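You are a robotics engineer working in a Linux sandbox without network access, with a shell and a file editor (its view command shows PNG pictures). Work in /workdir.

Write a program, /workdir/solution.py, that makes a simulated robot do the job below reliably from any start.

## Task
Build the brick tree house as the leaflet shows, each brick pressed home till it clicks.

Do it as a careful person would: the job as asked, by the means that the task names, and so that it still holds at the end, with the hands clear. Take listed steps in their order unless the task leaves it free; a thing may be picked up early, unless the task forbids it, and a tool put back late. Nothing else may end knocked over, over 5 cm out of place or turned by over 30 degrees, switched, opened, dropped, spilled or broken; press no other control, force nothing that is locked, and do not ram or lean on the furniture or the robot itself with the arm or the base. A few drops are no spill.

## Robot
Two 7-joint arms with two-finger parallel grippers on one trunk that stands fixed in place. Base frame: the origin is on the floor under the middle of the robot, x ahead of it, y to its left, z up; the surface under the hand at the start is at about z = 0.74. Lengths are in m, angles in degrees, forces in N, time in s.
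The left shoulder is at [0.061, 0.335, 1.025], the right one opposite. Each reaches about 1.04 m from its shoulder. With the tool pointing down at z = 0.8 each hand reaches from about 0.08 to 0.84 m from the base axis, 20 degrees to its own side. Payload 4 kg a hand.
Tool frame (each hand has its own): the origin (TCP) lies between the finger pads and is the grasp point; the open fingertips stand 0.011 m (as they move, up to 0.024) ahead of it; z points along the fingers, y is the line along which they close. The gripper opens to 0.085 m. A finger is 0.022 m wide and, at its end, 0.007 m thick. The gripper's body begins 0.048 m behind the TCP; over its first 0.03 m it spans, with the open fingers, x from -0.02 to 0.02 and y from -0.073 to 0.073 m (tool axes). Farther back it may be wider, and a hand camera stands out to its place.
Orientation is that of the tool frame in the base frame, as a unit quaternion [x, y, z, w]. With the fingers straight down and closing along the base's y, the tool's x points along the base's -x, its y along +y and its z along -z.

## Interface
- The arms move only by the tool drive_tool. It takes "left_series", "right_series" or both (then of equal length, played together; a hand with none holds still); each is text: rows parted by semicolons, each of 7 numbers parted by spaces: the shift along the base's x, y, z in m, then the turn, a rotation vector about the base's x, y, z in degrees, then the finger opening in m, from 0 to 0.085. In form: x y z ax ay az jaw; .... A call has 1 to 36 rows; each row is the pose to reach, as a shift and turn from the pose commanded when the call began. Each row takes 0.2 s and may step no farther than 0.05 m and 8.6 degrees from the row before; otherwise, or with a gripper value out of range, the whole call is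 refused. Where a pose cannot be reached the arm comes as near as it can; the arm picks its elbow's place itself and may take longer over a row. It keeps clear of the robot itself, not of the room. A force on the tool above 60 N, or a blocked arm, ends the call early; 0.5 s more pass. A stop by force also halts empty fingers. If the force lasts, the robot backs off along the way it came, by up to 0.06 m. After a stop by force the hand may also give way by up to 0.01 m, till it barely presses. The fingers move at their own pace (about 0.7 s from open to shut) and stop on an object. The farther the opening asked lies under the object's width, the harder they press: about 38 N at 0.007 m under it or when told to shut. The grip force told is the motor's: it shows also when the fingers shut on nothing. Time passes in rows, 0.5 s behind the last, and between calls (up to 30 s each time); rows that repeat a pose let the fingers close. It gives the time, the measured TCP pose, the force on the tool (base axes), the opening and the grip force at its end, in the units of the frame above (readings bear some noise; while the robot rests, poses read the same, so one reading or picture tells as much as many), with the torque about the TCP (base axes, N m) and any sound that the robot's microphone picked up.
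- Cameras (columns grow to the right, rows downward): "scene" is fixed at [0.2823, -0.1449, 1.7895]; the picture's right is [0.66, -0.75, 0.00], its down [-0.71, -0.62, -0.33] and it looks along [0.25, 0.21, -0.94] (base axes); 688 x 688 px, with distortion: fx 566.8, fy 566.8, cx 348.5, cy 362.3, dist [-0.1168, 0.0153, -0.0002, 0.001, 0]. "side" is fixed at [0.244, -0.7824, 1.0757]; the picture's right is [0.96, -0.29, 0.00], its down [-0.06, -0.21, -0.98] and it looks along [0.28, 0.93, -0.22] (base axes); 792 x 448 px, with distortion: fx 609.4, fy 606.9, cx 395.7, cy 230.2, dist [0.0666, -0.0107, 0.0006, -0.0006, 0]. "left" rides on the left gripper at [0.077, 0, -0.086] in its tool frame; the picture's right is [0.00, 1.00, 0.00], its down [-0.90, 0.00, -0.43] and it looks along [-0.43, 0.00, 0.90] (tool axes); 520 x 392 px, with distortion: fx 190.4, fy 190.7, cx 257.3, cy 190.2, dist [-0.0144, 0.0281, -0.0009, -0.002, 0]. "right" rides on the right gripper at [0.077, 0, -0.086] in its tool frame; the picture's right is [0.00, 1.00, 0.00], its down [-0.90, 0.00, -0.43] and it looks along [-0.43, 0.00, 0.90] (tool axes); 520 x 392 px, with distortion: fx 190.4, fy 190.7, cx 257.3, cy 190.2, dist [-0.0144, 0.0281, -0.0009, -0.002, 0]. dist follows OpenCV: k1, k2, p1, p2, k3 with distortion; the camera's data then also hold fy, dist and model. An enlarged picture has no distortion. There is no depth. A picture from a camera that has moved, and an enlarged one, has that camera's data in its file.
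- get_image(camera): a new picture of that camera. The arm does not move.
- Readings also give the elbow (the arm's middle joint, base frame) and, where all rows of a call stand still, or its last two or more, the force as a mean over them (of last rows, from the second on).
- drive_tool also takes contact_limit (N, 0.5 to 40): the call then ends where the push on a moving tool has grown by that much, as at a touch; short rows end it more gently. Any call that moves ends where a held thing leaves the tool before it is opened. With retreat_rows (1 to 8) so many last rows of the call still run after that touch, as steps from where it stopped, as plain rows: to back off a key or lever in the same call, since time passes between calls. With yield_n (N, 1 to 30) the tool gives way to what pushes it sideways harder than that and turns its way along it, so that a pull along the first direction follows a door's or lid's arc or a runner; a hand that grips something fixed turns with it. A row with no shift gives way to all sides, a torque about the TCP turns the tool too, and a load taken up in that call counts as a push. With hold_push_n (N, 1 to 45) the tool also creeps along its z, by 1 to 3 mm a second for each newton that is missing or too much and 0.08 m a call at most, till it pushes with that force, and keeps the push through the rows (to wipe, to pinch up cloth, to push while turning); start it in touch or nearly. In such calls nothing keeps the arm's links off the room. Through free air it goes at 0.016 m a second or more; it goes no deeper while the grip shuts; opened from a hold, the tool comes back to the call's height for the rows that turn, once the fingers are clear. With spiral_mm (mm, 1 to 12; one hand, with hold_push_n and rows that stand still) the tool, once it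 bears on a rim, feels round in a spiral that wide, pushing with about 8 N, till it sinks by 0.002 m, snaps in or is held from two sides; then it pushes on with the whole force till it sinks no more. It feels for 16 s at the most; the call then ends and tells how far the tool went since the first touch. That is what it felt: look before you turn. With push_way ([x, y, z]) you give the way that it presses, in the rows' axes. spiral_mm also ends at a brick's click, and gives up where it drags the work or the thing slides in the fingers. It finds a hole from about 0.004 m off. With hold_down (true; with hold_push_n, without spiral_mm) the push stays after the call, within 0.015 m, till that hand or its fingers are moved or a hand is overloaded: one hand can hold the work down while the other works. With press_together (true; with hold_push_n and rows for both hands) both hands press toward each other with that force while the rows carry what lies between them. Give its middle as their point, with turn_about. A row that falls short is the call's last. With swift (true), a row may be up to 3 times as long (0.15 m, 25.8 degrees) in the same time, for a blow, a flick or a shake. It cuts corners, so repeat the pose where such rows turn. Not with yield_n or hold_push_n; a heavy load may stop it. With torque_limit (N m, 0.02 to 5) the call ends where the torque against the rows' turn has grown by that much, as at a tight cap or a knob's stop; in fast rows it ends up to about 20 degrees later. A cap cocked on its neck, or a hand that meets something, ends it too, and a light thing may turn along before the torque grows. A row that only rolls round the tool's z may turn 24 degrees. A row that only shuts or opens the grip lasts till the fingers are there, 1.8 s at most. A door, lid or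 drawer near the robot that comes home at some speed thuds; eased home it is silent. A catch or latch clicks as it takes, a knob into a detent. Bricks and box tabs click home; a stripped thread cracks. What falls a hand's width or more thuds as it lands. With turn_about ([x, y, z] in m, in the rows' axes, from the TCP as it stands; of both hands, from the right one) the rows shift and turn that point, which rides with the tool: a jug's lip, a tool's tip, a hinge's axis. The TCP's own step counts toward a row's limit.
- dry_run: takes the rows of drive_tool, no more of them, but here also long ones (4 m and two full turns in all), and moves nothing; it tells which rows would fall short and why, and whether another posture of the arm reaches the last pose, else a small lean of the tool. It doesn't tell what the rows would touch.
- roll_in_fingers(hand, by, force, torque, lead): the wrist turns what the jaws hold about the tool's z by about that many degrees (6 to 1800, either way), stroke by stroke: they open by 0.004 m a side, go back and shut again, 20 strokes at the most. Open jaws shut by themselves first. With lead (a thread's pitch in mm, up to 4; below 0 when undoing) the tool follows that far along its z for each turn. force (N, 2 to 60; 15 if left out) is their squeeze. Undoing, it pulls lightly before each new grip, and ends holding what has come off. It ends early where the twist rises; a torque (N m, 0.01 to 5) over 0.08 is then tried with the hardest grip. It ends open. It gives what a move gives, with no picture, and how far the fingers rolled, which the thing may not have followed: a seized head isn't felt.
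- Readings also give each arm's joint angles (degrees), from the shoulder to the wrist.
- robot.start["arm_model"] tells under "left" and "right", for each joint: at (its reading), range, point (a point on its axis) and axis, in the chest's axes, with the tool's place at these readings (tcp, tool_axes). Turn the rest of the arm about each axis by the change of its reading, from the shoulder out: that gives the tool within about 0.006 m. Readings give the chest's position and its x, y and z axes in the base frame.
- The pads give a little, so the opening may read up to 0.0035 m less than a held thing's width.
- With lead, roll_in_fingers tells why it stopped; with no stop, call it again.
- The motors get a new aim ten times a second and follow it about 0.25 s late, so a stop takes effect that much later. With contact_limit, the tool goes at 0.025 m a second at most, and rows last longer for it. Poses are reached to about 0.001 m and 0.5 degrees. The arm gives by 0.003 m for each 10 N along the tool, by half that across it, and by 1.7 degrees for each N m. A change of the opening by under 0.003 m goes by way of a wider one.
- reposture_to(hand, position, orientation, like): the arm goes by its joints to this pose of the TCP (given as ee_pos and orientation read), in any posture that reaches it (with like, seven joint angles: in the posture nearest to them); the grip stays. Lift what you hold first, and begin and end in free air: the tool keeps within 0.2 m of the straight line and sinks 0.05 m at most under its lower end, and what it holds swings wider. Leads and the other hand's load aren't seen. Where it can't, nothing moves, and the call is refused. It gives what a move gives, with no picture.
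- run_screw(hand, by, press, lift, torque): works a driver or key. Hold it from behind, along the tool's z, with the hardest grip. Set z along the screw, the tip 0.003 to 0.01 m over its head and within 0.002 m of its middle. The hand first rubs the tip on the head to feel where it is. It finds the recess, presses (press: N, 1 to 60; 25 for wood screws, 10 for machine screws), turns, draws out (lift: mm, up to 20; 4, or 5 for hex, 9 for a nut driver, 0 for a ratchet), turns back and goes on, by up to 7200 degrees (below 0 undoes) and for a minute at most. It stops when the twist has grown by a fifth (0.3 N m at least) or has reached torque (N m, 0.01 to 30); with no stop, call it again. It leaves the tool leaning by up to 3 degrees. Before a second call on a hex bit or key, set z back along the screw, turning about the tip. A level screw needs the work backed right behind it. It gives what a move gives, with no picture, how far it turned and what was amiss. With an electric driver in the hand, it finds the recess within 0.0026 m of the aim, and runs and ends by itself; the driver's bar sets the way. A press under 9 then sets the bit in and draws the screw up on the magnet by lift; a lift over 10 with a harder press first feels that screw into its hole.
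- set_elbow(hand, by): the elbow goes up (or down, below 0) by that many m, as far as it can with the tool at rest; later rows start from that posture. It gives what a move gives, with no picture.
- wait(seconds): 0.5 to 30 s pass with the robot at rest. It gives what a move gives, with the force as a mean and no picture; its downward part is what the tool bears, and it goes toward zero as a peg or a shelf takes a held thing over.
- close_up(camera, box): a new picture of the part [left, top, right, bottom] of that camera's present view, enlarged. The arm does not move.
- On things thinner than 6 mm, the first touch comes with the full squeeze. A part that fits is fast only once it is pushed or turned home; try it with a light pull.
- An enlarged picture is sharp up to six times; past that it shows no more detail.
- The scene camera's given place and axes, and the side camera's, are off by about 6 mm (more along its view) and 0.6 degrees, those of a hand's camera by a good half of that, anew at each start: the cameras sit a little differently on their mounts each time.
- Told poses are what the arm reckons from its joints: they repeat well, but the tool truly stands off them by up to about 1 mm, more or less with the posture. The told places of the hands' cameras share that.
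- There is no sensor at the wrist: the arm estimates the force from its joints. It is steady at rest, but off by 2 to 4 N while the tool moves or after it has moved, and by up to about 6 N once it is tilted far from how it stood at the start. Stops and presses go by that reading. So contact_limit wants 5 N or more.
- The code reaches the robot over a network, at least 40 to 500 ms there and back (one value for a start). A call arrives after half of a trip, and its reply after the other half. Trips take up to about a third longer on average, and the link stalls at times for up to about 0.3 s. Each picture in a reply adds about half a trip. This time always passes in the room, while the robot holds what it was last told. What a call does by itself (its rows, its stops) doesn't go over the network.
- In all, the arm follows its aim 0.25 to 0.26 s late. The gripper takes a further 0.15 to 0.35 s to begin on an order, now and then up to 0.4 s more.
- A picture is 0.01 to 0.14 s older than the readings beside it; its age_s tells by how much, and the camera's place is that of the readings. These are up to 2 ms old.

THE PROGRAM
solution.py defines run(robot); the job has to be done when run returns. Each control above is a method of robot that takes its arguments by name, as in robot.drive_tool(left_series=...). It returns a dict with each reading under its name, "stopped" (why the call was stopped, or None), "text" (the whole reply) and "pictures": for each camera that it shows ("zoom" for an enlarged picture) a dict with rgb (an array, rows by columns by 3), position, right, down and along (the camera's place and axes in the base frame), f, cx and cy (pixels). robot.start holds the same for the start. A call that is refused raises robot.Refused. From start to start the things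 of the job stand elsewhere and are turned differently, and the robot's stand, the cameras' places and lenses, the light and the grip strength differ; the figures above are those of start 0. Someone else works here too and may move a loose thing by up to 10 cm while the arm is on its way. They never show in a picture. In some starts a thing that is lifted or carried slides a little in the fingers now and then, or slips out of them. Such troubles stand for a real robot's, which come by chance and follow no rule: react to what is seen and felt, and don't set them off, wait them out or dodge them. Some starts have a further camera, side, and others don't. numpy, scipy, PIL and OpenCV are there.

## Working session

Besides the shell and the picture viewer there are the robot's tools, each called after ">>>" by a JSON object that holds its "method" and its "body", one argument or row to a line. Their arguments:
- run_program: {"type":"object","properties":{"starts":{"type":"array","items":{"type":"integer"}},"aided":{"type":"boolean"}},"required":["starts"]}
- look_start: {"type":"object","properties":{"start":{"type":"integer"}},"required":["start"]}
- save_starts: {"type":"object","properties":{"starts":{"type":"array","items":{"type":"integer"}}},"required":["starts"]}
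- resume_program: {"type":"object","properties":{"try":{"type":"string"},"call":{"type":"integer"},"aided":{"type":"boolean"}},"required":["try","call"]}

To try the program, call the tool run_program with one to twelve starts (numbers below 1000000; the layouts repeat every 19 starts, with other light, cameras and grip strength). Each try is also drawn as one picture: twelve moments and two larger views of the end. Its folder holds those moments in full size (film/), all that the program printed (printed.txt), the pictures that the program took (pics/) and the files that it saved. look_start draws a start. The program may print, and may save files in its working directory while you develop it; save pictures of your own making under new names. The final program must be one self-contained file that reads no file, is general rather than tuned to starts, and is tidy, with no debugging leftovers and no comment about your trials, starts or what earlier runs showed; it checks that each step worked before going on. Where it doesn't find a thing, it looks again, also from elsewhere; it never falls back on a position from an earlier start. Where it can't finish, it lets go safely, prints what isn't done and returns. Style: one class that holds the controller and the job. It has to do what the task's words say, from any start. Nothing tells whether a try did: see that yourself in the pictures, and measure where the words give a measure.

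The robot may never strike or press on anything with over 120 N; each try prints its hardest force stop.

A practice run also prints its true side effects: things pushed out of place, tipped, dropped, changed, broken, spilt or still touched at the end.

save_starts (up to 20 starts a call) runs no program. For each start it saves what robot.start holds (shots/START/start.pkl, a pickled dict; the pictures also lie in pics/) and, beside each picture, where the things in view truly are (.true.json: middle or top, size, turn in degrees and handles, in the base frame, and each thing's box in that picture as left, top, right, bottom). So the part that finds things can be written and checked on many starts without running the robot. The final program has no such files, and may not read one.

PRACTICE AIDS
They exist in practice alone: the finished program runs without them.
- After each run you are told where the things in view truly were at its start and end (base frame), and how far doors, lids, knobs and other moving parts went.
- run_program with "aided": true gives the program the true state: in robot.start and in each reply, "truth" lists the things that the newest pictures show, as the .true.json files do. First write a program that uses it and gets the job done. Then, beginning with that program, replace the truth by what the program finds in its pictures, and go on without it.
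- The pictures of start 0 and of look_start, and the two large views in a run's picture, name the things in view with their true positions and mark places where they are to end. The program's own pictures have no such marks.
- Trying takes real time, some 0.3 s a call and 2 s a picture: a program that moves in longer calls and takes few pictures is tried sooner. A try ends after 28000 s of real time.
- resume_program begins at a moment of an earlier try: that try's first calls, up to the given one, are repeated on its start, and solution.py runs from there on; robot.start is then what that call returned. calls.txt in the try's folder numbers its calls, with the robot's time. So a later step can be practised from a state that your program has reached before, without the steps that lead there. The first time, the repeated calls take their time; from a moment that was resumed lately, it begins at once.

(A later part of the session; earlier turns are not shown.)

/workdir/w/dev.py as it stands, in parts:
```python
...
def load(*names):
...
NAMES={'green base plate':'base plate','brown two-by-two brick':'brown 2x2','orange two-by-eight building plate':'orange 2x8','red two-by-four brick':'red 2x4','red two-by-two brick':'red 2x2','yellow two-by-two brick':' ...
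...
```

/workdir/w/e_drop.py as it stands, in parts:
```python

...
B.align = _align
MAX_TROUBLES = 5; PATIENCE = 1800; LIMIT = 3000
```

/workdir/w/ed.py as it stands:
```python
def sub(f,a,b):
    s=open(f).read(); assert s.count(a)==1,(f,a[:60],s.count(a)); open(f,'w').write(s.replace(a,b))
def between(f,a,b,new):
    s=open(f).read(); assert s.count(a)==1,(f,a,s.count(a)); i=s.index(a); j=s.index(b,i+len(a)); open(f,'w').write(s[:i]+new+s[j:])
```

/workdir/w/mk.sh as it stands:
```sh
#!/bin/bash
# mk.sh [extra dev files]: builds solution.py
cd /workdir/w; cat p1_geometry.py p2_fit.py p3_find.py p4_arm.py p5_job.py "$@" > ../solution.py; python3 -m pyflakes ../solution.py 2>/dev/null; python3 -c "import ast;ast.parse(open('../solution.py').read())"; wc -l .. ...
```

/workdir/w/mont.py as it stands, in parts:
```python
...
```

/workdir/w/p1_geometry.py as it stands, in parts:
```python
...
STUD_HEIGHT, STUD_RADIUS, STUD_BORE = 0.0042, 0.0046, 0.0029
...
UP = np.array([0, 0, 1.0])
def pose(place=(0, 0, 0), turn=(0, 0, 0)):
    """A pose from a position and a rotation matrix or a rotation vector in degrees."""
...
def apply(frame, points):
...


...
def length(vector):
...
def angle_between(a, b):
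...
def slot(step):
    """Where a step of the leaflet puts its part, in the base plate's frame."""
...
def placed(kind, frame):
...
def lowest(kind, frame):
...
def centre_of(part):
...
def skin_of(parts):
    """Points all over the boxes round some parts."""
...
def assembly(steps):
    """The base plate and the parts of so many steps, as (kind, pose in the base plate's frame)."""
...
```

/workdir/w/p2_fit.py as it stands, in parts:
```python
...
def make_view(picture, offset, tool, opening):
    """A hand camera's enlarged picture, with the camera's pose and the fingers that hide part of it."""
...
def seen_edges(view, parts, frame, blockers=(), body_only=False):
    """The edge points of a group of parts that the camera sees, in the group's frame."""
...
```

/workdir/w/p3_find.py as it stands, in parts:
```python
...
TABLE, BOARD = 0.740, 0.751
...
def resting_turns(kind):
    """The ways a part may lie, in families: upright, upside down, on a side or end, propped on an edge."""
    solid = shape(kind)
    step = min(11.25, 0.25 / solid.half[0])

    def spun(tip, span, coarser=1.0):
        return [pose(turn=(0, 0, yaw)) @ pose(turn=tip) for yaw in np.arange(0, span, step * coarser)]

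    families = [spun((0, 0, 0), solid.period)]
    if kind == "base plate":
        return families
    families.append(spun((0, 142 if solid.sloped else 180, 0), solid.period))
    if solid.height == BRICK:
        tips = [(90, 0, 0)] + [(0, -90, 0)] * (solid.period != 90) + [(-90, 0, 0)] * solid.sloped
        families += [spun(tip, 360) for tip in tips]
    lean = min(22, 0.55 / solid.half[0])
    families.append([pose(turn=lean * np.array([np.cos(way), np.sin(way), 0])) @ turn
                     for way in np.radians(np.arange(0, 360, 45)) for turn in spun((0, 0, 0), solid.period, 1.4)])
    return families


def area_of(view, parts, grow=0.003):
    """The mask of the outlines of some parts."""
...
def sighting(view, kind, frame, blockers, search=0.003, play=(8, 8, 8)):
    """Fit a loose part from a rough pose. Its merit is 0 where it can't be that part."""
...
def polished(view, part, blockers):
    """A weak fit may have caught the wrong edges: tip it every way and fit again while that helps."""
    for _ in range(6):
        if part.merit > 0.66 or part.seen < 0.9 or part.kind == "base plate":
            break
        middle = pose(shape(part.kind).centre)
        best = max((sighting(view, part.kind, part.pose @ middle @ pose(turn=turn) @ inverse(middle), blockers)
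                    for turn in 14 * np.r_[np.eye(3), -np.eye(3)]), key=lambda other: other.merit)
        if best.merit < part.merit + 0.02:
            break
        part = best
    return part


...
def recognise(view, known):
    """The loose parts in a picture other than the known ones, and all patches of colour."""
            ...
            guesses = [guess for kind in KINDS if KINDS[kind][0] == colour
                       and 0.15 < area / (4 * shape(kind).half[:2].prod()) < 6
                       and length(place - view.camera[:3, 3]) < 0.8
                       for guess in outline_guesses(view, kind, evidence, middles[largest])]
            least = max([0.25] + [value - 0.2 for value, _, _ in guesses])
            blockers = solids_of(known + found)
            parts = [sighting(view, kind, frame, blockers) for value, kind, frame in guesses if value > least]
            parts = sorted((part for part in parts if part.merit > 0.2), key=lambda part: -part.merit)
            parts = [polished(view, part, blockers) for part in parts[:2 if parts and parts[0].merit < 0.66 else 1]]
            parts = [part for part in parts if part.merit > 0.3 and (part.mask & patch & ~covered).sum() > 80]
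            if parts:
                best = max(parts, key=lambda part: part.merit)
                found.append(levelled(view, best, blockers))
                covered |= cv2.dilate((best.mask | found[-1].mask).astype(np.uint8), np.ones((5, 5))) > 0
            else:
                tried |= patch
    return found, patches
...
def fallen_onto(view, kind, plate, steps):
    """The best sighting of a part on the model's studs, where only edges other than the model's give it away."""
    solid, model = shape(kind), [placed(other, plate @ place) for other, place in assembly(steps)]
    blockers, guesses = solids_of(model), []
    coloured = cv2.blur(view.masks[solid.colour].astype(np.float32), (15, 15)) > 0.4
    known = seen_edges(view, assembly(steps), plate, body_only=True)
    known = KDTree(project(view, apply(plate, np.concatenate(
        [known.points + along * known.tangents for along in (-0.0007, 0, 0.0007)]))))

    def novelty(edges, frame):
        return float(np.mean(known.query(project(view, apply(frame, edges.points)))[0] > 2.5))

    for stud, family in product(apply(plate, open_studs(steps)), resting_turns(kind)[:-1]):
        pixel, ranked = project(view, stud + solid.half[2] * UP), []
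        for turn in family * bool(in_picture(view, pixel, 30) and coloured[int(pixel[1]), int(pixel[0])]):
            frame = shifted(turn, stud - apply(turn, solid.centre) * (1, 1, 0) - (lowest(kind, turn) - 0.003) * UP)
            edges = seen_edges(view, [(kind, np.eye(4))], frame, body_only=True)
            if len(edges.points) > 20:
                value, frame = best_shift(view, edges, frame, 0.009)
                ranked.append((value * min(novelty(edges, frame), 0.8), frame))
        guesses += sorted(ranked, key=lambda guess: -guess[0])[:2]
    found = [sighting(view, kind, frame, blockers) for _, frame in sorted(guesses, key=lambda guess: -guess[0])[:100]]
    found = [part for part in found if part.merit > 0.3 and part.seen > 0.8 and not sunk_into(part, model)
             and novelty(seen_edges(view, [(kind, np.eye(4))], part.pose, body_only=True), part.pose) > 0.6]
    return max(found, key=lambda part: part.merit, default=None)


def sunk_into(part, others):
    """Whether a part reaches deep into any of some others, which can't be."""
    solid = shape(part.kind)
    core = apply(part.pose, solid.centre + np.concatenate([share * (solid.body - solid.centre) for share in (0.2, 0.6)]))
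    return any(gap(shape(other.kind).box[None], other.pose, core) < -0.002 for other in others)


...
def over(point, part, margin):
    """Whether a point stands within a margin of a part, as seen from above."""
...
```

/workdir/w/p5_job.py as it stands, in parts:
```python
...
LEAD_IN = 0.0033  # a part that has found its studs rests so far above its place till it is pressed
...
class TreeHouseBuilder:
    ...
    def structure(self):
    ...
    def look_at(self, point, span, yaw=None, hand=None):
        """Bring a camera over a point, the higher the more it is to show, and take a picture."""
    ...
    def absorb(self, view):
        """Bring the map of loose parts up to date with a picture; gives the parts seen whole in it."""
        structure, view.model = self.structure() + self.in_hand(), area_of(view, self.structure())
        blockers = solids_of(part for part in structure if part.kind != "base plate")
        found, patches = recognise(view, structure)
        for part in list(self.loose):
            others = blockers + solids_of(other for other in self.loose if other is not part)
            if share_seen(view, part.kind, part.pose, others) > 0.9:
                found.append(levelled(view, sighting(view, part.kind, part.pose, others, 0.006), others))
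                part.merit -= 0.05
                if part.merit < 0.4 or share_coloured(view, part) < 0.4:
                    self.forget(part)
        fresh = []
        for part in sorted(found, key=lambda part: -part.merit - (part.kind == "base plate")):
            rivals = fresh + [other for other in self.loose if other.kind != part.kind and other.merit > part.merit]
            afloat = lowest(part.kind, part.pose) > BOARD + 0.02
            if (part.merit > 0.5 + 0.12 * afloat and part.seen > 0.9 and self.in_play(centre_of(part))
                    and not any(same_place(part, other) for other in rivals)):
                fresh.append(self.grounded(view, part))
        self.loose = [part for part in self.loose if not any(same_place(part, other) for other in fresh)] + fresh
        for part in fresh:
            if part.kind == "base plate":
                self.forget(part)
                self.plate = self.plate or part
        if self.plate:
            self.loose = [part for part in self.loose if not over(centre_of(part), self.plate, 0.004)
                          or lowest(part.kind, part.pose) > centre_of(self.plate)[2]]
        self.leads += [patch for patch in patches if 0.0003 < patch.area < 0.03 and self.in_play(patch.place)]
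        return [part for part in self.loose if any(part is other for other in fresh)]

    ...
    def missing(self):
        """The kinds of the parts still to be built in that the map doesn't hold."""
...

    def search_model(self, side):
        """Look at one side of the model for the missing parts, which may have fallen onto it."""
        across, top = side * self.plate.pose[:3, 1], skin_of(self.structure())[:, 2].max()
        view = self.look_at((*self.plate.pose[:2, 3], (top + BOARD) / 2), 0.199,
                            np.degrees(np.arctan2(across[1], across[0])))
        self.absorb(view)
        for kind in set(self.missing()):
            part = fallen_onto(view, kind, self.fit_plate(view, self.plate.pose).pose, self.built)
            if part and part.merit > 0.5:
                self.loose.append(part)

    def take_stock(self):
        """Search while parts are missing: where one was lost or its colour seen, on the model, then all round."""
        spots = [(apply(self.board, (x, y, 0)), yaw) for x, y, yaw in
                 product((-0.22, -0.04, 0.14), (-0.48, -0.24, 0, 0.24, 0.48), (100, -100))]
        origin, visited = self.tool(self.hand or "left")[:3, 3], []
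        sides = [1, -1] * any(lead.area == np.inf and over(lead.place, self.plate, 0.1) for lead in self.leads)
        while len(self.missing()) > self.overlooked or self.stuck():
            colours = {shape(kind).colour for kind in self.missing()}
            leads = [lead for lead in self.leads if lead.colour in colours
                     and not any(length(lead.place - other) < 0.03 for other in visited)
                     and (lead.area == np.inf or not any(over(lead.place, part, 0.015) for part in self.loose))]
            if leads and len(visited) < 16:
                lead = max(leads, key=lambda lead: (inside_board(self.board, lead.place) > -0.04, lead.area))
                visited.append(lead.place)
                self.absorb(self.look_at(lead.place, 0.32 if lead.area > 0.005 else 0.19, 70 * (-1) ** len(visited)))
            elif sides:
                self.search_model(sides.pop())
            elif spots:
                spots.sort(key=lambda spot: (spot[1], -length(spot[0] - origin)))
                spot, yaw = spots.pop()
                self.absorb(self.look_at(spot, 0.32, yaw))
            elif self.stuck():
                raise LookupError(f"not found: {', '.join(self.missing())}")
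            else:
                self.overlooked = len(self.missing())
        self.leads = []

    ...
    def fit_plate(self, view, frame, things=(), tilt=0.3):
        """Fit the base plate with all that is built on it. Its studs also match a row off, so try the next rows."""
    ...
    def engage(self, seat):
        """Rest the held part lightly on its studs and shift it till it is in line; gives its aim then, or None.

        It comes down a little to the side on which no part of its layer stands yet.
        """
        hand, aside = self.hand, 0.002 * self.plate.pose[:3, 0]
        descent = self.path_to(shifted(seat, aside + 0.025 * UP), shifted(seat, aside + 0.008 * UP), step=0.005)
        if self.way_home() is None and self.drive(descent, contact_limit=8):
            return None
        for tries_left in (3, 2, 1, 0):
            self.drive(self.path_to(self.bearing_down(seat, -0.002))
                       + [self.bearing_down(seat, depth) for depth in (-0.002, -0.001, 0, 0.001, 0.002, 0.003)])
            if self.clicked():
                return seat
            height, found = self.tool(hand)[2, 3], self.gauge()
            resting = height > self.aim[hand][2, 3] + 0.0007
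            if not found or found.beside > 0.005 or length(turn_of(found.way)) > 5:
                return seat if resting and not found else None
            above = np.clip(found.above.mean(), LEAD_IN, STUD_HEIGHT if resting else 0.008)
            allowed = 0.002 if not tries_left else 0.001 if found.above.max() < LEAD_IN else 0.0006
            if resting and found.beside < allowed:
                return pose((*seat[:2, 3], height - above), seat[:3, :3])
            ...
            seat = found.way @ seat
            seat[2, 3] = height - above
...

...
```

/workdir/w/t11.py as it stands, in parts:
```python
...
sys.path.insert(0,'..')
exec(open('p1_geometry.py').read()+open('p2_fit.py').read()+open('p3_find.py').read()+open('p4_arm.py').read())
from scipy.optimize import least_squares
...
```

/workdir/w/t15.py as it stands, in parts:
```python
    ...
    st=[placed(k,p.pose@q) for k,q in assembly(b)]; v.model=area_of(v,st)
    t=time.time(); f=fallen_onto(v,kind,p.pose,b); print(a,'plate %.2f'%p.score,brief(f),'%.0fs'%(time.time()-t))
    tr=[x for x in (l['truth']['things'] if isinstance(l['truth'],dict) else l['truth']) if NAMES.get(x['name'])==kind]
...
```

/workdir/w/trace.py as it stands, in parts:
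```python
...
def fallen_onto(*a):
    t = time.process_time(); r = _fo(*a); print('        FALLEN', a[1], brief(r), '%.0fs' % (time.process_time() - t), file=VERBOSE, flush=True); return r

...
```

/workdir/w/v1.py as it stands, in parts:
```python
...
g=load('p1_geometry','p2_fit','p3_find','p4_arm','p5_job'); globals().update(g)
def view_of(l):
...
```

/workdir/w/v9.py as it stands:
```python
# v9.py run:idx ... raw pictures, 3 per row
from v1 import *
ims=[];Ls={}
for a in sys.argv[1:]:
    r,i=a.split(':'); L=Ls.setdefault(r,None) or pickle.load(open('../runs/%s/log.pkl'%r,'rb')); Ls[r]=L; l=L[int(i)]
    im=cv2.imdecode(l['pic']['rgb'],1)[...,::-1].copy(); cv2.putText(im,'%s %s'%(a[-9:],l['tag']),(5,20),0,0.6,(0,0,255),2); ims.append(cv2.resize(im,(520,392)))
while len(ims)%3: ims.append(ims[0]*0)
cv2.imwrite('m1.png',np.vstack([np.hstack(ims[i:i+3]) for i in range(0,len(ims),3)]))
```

```bash
cd /workdir/w; cat > _e.py <<'E'
from ed import *
f='p3_find.py'
sub(f,'''"""A weak fit may have caught the wrong edges: tip it every way and fit again while that helps."""''','''"""A weak fit may have caught the wrong edges: tip it every way or turn it over, and fit again while that helps."""''')
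sub(f,"for turn in 14 * np.r_[np.eye(3), -np.eye(3)]), key","for turn in (*14 * np.eye(3), *-14 * np.eye(3), (180, 0, 0))), key")
between(f,"    found = [sighting(view, kind, frame, blockers) for _, frame in sorted(guesses","def sunk_into",'''
    def plausible(parts):
        return sorted((part for part in parts if part.merit > 0.25 and part.seen > 0.8 and not sunk_into(part, model)
                       and novelty(seen_edges(view, [(kind, np.eye(4))], part.pose, body_only=True), part.pose) > 0.6),
                      key=lambda part: -part.merit)

    guesses.sort(key=lambda guess: -guess[0])
    found = plausible(sighting(view, kind, frame, blockers) for _, frame in guesses[:100])
    return plausible(found + [polished(view, part, blockers) for part in found[:12]])[:1]


''')
sub(f,'''"""The best sighting of a part on the model's studs, where only edges other than the model's give it away."""''','''"""The best sighting, if any, of a part on the model's studs; only edges other than the model's give it away."""''')
E
python3 _e.py; sed -i 's/f=fallen_onto(v,kind,p.pose,b);/f=(fallen_onto(v,kind,p.pose,b)+[None])[0];/' t15.py; sed -i '/^    home=p.pose/,$d' t15.py
python3 t15.py 038_start264063:{116,117,118,121} & python3 t15.py 038_start255045:{175,176,48,49} ; wait
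cat > t17.py <<'E'
from v1 import *
np.set_printoptions(precision=0,suppress=True)
def brief(p): return '%s %s tilt%.0f m%.2f' % (p.kind,np.round(1000*centre_of(p)).astype(int), angle_between(p.pose[:3, 2], UP), p.merit)
Ls={}
for a in sys.argv[1:]:
    r,i=a.split(':'); L=Ls.setdefault(r,None) or pickle.load(open('../runs/%s/log.pkl'%r,'rb')); Ls[r]=L; l=L[int(i)]; v=view_of(l); b=l['built']
    st=[placed(k,l['plate']@q) for k,q in assembly(b)]; v.model=area_of(v,st)
    f,_=recognise(v,st); T=l['truth']
    print(a,l['tag'],[brief(p) for p in f if p.kind=='brown 2x2'],[(np.array(x['centre'])*1000,x.get('tilt')) for x in (T['things'] if isinstance(T,dict) else T) if 'brown' in x['name'] and x.get('tilt',0)>20])
E
python3 t17.py 038_start813522:{65,66,67,68,69} 038_start255045:{67,68,69,97,98,99}
```

```text
038_start264063:116 plate 0.64 [546 244 856] tilt23 yaw-177 m0.83 seen 1.00 19s
    [(array([548., 245., 858.]), 23, -177.0), (array([ 684., -160.,  763.]), 0, 161.0)]
038_start264063:117 plate 0.64 [546 244 856] tilt23 yaw-177 m0.81 seen 1.00 19s
    [(array([548., 245., 858.]), 23, -177.0), (array([ 684., -160.,  763.]), 0, 161.0)]
038_start264063:118 plate 0.65 [547 244 856] tilt23 yaw-178 m0.83 seen 1.00 17s
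    [(array([548., 245., 858.]), 23, -177.0), (array([ 684., -160.,  763.]), 0, 161.0)]
038_start264063:121 plate 0.62 [546 244 856] tilt23 yaw-177 m0.81 seen 0.94 12s
    [(array([548., 245., 858.]), 23, -177.0), (array([ 684., -160.,  763.]), 0, 161.0)]
038_start255045:175 plate 0.40 [695 172 857] tilt81 yaw-171 m0.49 seen 1.00 144s
    [(array([682., 164., 860.]), 10, -175.0)]
038_start255045:176 plate 0.56 [681 165 858] tilt10 yaw6 m0.83 seen 1.00 104s
    [(array([682., 164., 860.]), 10, -175.0)]
038_start255045:48 plate 0.55 [635 155 814] tilt5 yaw-174 m0.46 seen 1.00 36s
    [(array([615., 153., 818.]), 0, -175.0)]
038_start255045:49 plate 0.65 [615 152 816] tilt0 yaw5 m0.79 seen 1.00 27s
    [(array([615., 153., 818.]), 0, -175.0)]
038_start813522:65 take_stock ['brown 2x2 [697 177 766] tilt164 m0.75', 'brown 2x2 [705 305 765] tilt154 m0.59'] [(array([704., 302., 767.]), 153), (array([696., 178., 766.]), 163)]
038_start813522:66 take_stock ['brown 2x2 [705 303 770] tilt152 m0.60'] [(array([704., 302., 767.]), 153), (array([696., 178., 766.]), 163)]
038_start813522:67 take_stock ['brown 2x2 [697 183 756] tilt0 m0.53'] [(array([704., 302., 767.]), 153), (array([696., 178., 766.]), 163)]
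038_start813522:68 inspect ['brown 2x2 [705 303 769] tilt153 m0.65'] [(array([704., 302., 767.]), 153), (array([696., 178., 766.]), 163)]
038_start813522:69 inspect ['brown 2x2 [705 303 769] tilt27 m0.51'] [(array([704., 302., 767.]), 153), (array([696., 178., 766.]), 163)]
038_start255045:67 take_stock ['brown 2x2 [656 220 776] tilt171 m0.47'] [(array([655., 221., 768.]), 135)]
038_start255045:68 take_stock [] [(array([655., 221., 768.]), 135)]
038_start255045:69 search_model ['brown 2x2 [655 223 770] tilt135 m0.70'] [(array([655., 221., 768.]), 135)]
038_start255045:97 inspect ['brown 2x2 [656 222 767] tilt139 m0.68'] [(array([655., 221., 768.]), 135)]
038_start255045:98 inspect ['brown 2x2 [653 225 758] tilt180 m0.41'] [(array([655., 221., 768.]), 135)]
038_start255045:99 inspect ['brown 2x2 [653 227 775] tilt165 m0.42'] [(array([655., 221., 768.]), 135)]
```

```bash
cd /workdir/w; cat > _e.py <<'E'
from ed import *
f='p3_find.py'
sub(f,'''    families.append([pose(turn=lean * np.array([np.cos(way), np.sin(way), 0])) @ turn
                     for way in np.radians(np.arange(0, 360, 45)) for turn in spun((0, 0, 0), solid.period, 1.4)])
    return families''','''    return families + [[pose(turn=lean * np.array([np.cos(way), np.sin(way), 0])) @ turn
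                        for way in np.radians(np.arange(0, 360, 45)) for turn in spun(tip, solid.period, 1.4)]
                       for tip in ((0, 0, 0), overturned)]''')
sub(f,'''    families.append(spun((0, 142 if solid.sloped else 180, 0), solid.period))''','''    overturned = (0, 142 if solid.sloped else 180, 0)
    families.append(spun(overturned, solid.period))''')
sub(f,"resting_turns(kind)[:-1]","resting_turns(kind)[:-2]")
sub(f,"on a side or end, propped on an edge.","on a side or end, and propped either way up.")
E
python3 _e.py; time python3 t17.py 038_start813522:{65,66,67,68,69} 038_start255045:{67,68,69,97,98,99}
```

```text
038_start813522:65 take_stock ['brown 2x2 [697 177 766] tilt164 m0.75', 'brown 2x2 [705 305 765] tilt154 m0.59'] [(array([704., 302., 767.]), 153), (array([696., 178., 766.]), 163)]
038_start813522:66 take_stock ['brown 2x2 [705 303 770] tilt152 m0.60'] [(array([704., 302., 767.]), 153), (array([696., 178., 766.]), 163)]
038_start813522:67 take_stock ['brown 2x2 [697 183 756] tilt0 m0.53'] [(array([704., 302., 767.]), 153), (array([696., 178., 766.]), 163)]
038_start813522:68 inspect ['brown 2x2 [705 303 769] tilt153 m0.65'] [(array([704., 302., 767.]), 153), (array([696., 178., 766.]), 163)]
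038_start813522:69 inspect ['brown 2x2 [705 303 769] tilt153 m0.61'] [(array([704., 302., 767.]), 153), (array([696., 178., 766.]), 163)]
038_start255045:67 take_stock ['brown 2x2 [656 220 776] tilt171 m0.47'] [(array([655., 221., 768.]), 135)]
038_start255045:68 take_stock [] [(array([655., 221., 768.]), 135)]
038_start255045:69 search_model ['brown 2x2 [655 223 770] tilt135 m0.70'] [(array([655., 221., 768.]), 135)]
038_start255045:97 inspect ['brown 2x2 [656 222 767] tilt139 m0.68'] [(array([655., 221., 768.]), 135)]
038_start255045:98 inspect ['brown 2x2 [654 227 761] tilt180 m0.41'] [(array([655., 221., 768.]), 135)]
038_start255045:99 inspect ['brown 2x2 [657 225 762] tilt146 m0.44'] [(array([655., 221., 768.]), 135)]
real	0m24.410s
user	0m24.368s
sys	0m0.174s
```

```bash
cd /workdir/w; python3 v9.py 038_start813522:{67,69} 038_start255045:{68,97,98,99}
```

```text
(no output)
```

View /workdir/w/m1.png

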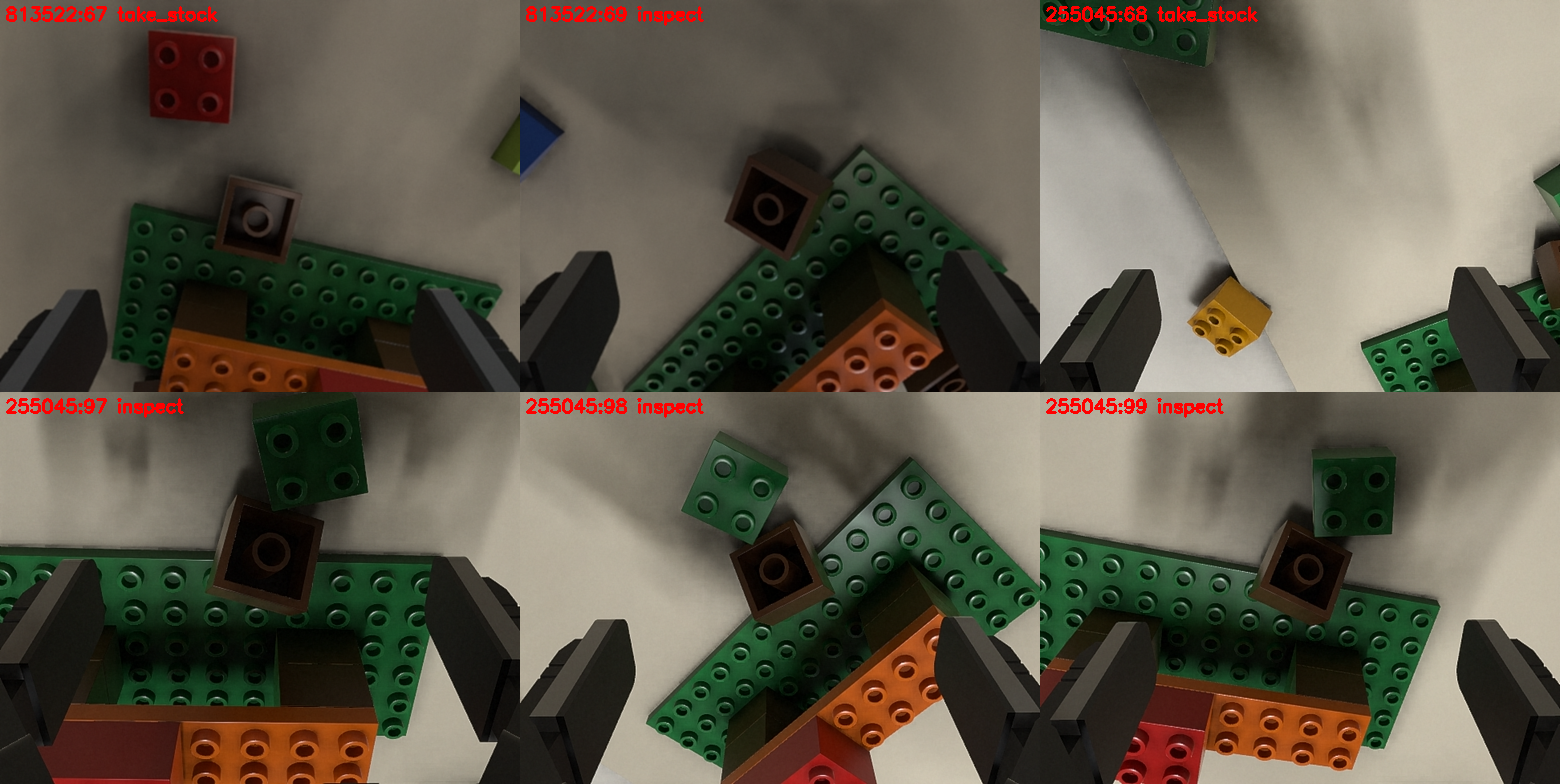

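```bash
cd /workdir/w; cat > t18.py <<'E'
from v1 import *
np.set_printoptions(precision=0,suppress=True)
def brief(p): return '%s tilt%.0f m%.2f' % (np.round(1000*centre_of(p)).astype(int), angle_between(p.pose[:3, 2], UP), p.merit)
_p=g['polished']; _l=g['levelled']; _s=g['sighting']; S=[]
def pol(v,p,b):
    if p.kind=='brown 2x2': print('  first',sorted([(round(x.merit,2),int(angle_between(x.pose[:3,2],UP))) for x in S if x.kind==p.kind],reverse=True)[:14])
    r=_p(v,p,b); S.clear()
    if p.kind=='brown 2x2': print('  polish',brief(p),'->',brief(r))
    return r
def sg(*a,**k): S.append(_s(*a,**k)); return S[-1]
g['polished']=pol; g['sighting']=sg
for a in sys.argv[1:]:
    r,i=a.split(':'); l=pickle.load(open('../runs/%s/log.pkl'%r,'rb'))[int(i)]; v=view_of(l); b=l['built']; print(a)
    st=[placed(k,l['plate']@q) for k,q in assembly(b)]; v.model=area_of(v,st)
    f,_=recognise(v,st); T=l['truth']
    x=[x for x in (T['things'] if isinstance(T,dict) else T) if 'brown' in x['name'] and x.get('tilt',0)>20]; print([brief(p) for p in f if p.kind=='brown 2x2'],x)
E
python3 t18.py 038_start813522:67 038_start255045:{98,99}
```

```text
038_start813522:67
  first [(np.float64(0.53), 22), (np.float64(0.52), 21), (np.float64(0.47), 157), (np.float64(0.47), 19), (np.float64(0.43), 158), (np.float64(0.41), 172), (np.float64(0.41), 172), (np.float64(0.39), 21), (np.float64(0.39), 7), (np.float64(0.38), 97), (np.float64(0.38), 6), (np.float64(0.37), 94), (np.float64(0.36), 24), (np.float64(0.34), 152)]
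  polish [696 181 756] tilt22 m0.53 -> [696 181 756] tilt22 m0.53
  first []
  polish [695 180 756] tilt22 m0.52 -> [695 180 756] tilt22 m0.52
['[697 183 756] tilt0 m0.53'] [{'name': 'brown two-by-two brick', 'centre': [0.704, 0.302, 0.767], 'size': [0.032, 0.032, 0.023], 'yaw': -65.0, 'tilt': 153, 'foot_top_z': [0.749, 0.784]}, {'name': 'brown two-by-two brick', 'centre': [0.696, 0.178, 0.766], 'size': [0.032, 0.032, 0.023], 'yaw': -174.0, 'tilt': 163, 'foot_top_z': [0.75, 0.781]}]
038_start255045:98
  first [(np.float64(0.53), 0), (np.float64(0.41), 154), (np.float64(0.4), 157), (np.float64(0.35), 175), (np.float64(0.35), 23), (np.float64(0.34), 177), (np.float64(0.34), 154), (np.float64(0.33), 23), (np.float64(0.32), 163), (np.float64(0.32), 155), (np.float64(0.32), 2), (np.float64(0.31), 94), (np.float64(0.31), 92), (np.float64(0.3), 92)]
  polish [653 225 761] tilt154 m0.41 -> [653 225 761] tilt154 m0.41
  first []
  polish [653 226 761] tilt157 m0.40 -> [653 226 761] tilt157 m0.40
['[654 227 761] tilt180 m0.41'] [{'name': 'brown two-by-two brick', 'centre': [0.655, 0.221, 0.768], 'size': [0.032, 0.032, 0.023], 'yaw': 78.0, 'tilt': 135, 'foot_top_z': [0.748, 0.787]}]
038_start255045:99
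  first [(np.float64(0.44), 145), (np.float64(0.38), 17), (np.float64(0.37), 153), (np.float64(0.37), 95), (np.float64(0.34), 86), (np.float64(0.33), 175), (np.float64(0.33), 26), (np.float64(0.32), 161), (np.float64(0.32), 160), (np.float64(0.32), 17), (np.float64(0.32), 5), (np.float64(0.31), 155), (np.float64(0.31), 26), (np.float64(0.29), 94)]
  polish [657 225 762] tilt146 m0.44 -> [657 225 762] tilt146 m0.44
  first []
  polish [654 225 773] tilt18 m0.38 -> [653 227 775] tilt165 m0.42
['[657 225 762] tilt146 m0.44'] [{'name': 'brown two-by-two brick', 'centre': [0.655, 0.221, 0.768], 'size': [0.032, 0.032, 0.023], 'yaw': 78.0, 'tilt': 135, 'foot_top_z': [0.748, 0.787]}]
```

```bash
cd /workdir/w; cat > _e.py <<'E'
from ed import *
f='p3_find.py'
sub(f,"parts[:2 if parts and parts[0].merit < 0.66 else 1]]","parts[:4 if parts and parts[0].merit < 0.66 else 1]]")
f='p5_job.py'
sub(f,'''        found, patches = recognise(view, structure)
''','''        found, patches = recognise(view, structure)
        found = [part for part in found if part.merit > 0.62 or lowest(part.kind, part.pose) < BOARD + 0.02]
''')
sub(f,'''            afloat = lowest(part.kind, part.pose) > BOARD + 0.02
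            if (part.merit > 0.5 + 0.12 * afloat and part.seen''','''            if (part.merit > 0.5 and part.seen''')
between(f,"    def search_model(self, side):","    def take_stock",'''    def search_model(self):
        """Look at the model from both sides for a missing part that may have fallen onto it."""
        frame, found = self.plate.pose, []
        middle = (*frame[:2, 3], (skin_of(self.structure())[:, 2].max() + BOARD) / 2)
        for point, side in product((apply(frame @ slot(self.built), 0.01 * UP), middle), (1, -1)):
            view = self.look_at(point, 0.199, np.degrees(np.arctan2(side * frame[1, 1], side * frame[0, 1])))
            self.absorb(view)
            for kind in set(self.missing()):
                found += fallen_onto(view, kind, self.fit_plate(view, frame).pose, self.built)
            found = sorted((part for part in found if part.kind in self.missing()), key=lambda part: -part.merit)
            if not self.missing() or found and found[0].merit > 0.68:
                break
        self.loose += [part for part in found[:1] if part.merit > 0.5]

''')
sub(f,"        sides = [1, -1] * any(lead.area == np.inf and over(lead.place, self.plate, 0.1) for lead in self.leads)",
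      "        near_model = any(lead.area == np.inf and over(lead.place, self.plate, 0.1) for lead in self.leads)")
sub(f,'''            elif sides:
                self.search_model(sides.pop())
''','''            elif near_model:
                near_model = False
                self.search_model()
''')
sub(f,'''            above = np.clip(found.above.mean(), LEAD_IN''','''            if resting and found.above.min() > STUD_HEIGHT + 0.0025:
                return None
            above = np.clip(found.above.mean(), LEAD_IN''')
f='trace.py'
sub(f,"brief(r), '%.0fs'","[brief(x) for x in r], '%.0fs'")
E
python3 _e.py; time python3 t17.py 038_start813522:{65,66,67,68,69} 038_start255045:{67,68,69,97,98,99}; grep -n "above" p5_job.py
```

```text
038_start813522:65 take_stock ['brown 2x2 [697 177 766] tilt164 m0.75', 'brown 2x2 [705 305 765] tilt154 m0.59'] [(array([704., 302., 767.]), 153), (array([696., 178., 766.]), 163)]
038_start813522:66 take_stock ['brown 2x2 [705 303 770] tilt152 m0.60'] [(array([704., 302., 767.]), 153), (array([696., 178., 766.]), 163)]
038_start813522:67 take_stock ['brown 2x2 [698 176 773] tilt157 m0.56'] [(array([704., 302., 767.]), 153), (array([696., 178., 766.]), 163)]
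038_start813522:68 inspect ['brown 2x2 [705 303 769] tilt153 m0.65'] [(array([704., 302., 767.]), 153), (array([696., 178., 766.]), 163)]
038_start813522:69 inspect ['brown 2x2 [705 303 769] tilt153 m0.61'] [(array([704., 302., 767.]), 153), (array([696., 178., 766.]), 163)]
038_start255045:67 take_stock ['brown 2x2 [656 220 776] tilt171 m0.47'] [(array([655., 221., 768.]), 135)]
038_start255045:68 take_stock [] [(array([655., 221., 768.]), 135)]
038_start255045:69 search_model ['brown 2x2 [655 223 770] tilt135 m0.70'] [(array([655., 221., 768.]), 135)]
038_start255045:97 inspect ['brown 2x2 [656 222 767] tilt139 m0.68'] [(array([655., 221., 768.]), 135)]
038_start255045:98 inspect ['brown 2x2 [654 227 761] tilt180 m0.41'] [(array([655., 221., 768.]), 135)]
038_start255045:99 inspect ['brown 2x2 [657 225 762] tilt146 m0.44'] [(array([655., 221., 768.]), 135)]
6:LEAD_IN = 0.0033  # a part that has found its studs rests so far above its place till it is pressed
7:FLUSH = 0.0018  # a part that is seen no higher than this above its place is down on it
661:        Gives the move that takes the part into its place, and how far it is beside and above its studs.
672:        return SimpleNamespace(way=way, beside=np.linalg.norm(gaps[:, :2], axis=1).max(), above=gaps[:, 2])
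711:            if resting and found.above.min() > STUD_HEIGHT + 0.0025:
713:            above = np.clip(found.above.mean(), LEAD_IN, STUD_HEIGHT if resting else 0.008)
714:            allowed = 0.002 if not tries_left else 0.001 if found.above.max() < LEAD_IN else 0.0006
716:                return pose((*seat[:2, 3], height - above), seat[:3, :3])
719:            seat[2, 3] = height - above
744:            above = shifted(seat, 0.02 * UP)
745:            if strain(self.hand, above) < np.inf and gap(hand_boxes(0), shifted(seat, 0.006 * UP), obstacles) > 0.005:
750:        self.travel(above)
800:            flush = on_studs and part.above < (0.0027 if clicked else FLUSH)
806:            if not (tamps_left and on_studs and (clicked or part.above < LEAD_IN + 0.0004)):
817:            if self.clicked() or part.beside < 0.001 and part.above < FLUSH:
real	0m26.929s
user	0m26.929s
sys	0m0.142s
```

```bash
cd /workdir/w; cat > t19.py <<'E'
from dev import *
import numpy as np, cv2
pre=sys.argv[1]
g=load(*[pre+n for n in ('p1_geometry','p2_fit','p3_find','p4_arm')]); globals().update(g)
good=bad=tilt=0; t0=time.time(); out=[]
for d in sorted(glob.glob('../runs/038_*')+glob.glob('../runs/037_*')):
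    L=pickle.load(open(d+'/log.pkl','rb')); n=0
    for i,l in enumerate(L):
        if l['tag'] not in ('survey','inspect','take_stock') or i>60: continue
        pic=dict(l['pic']); pic['rgb']=cv2.imdecode(pic['rgb'],1); v=make_view(pic,l['offset'],l['tool'],l['jaw'])
        st=[placed(k,l['plate']@q) for k,q in assembly(l['built'])] if l['plate'] is not None else []; v.model=area_of(v,st)
        T=l['truth']; T=T['things'] if isinstance(T,dict) else T
        for p in recognise(v,st)[0]:
            if p.merit>0.5 and p.seen>0.9 and (p.merit>0.62 or lowest(p.kind,p.pose)<BOARD+0.02):
                m=[x for x in T if NAMES.get(x['name'])==p.kind and length((centre_of(p)-x['centre'])[:2])<0.02]
                a=angle_between(p.pose[:3,2],UP)
                if not m: bad+=1; out.append(('ghost',d[-6:],i,l['tag'],p.kind,np.round(centre_of(p),3).tolist(),int(a),round(p.merit,2)))
                elif min(abs(a-x.get('tilt',0)) for x in m)>12: tilt+=1; out.append(('tilt',d[-6:],i,l['tag'],p.kind,int(a),m[0].get('tilt'),round(p.merit,2)))
                else: good+=1
print(pre,'good',good,'ghost',bad,'tilt',tilt,'%.0fs'%(time.time()-t0))
for o in out: print('  ',*o)
E
(timeout 560 python3 t19.py bak3/ > a.txt 2>&1 & timeout 560 python3 t19.py ./ > b.txt 2>&1; wait); cat a.txt b.txt
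```

```text
bak3/ good 327 ghost 6 tilt 3 327s
   ghost 749859 18 take_stock brown 2x2 [0.879, 0.306, 0.76] 23 0.51
   ghost 749859 18 take_stock green 2x2 [1.058, 0.129, 0.761] 38 0.54
   ghost 872138 6 survey light green 2x4 [0.642, 0.527, 0.776] 97 0.52
   tilt 872138 7 survey brown 2x2 16 0 0.69
   ghost 872138 15 inspect red 2x2 [0.743, -0.033, 0.761] 0 0.5
   ghost 156379 14 take_stock green 2x2 [0.675, 0.521, 0.76] 0 0.53
   ghost 813522 7 survey green 2x2 [0.553, 0.324, 0.759] 0 0.54
   tilt 813522 36 take_stock red 2x2 101 0 0.57
   tilt 813522 36 take_stock brown 2x2 36 152 0.54
./ good 332 ghost 7 tilt 3 483s
   ghost 749859 18 take_stock brown 2x2 [0.878, 0.306, 0.761] 23 0.5
   ghost 749859 18 take_stock green 2x2 [1.057, 0.142, 0.765] 141 0.56
   ghost 872138 6 survey light green 2x4 [0.642, 0.527, 0.776] 97 0.52
   tilt 872138 7 survey brown 2x2 16 0 0.69
   ghost 872138 15 inspect red 2x2 [0.743, -0.033, 0.761] 0 0.5
   tilt 156379 6 survey brown 2x2 96 0 0.51
   ghost 156379 14 take_stock green 2x2 [0.675, 0.521, 0.76] 0 0.53
   ghost 813522 7 survey green 2x2 [0.553, 0.324, 0.759] 0 0.54
   tilt 813522 36 take_stock red 2x2 101 0 0.57
   ghost 813522 53 take_stock red 2x2 [0.621, 0.136, 0.761] 100 0.56
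```

```bash
cd /workdir/w; sed -i 's/PATIENCE = 1800; LIMIT = 3000/PATIENCE = 1700; LIMIT = 3000/' e_drop.py; ./mk.sh trace.py e_drop.py
```

```text
1970 ../solution.py
```

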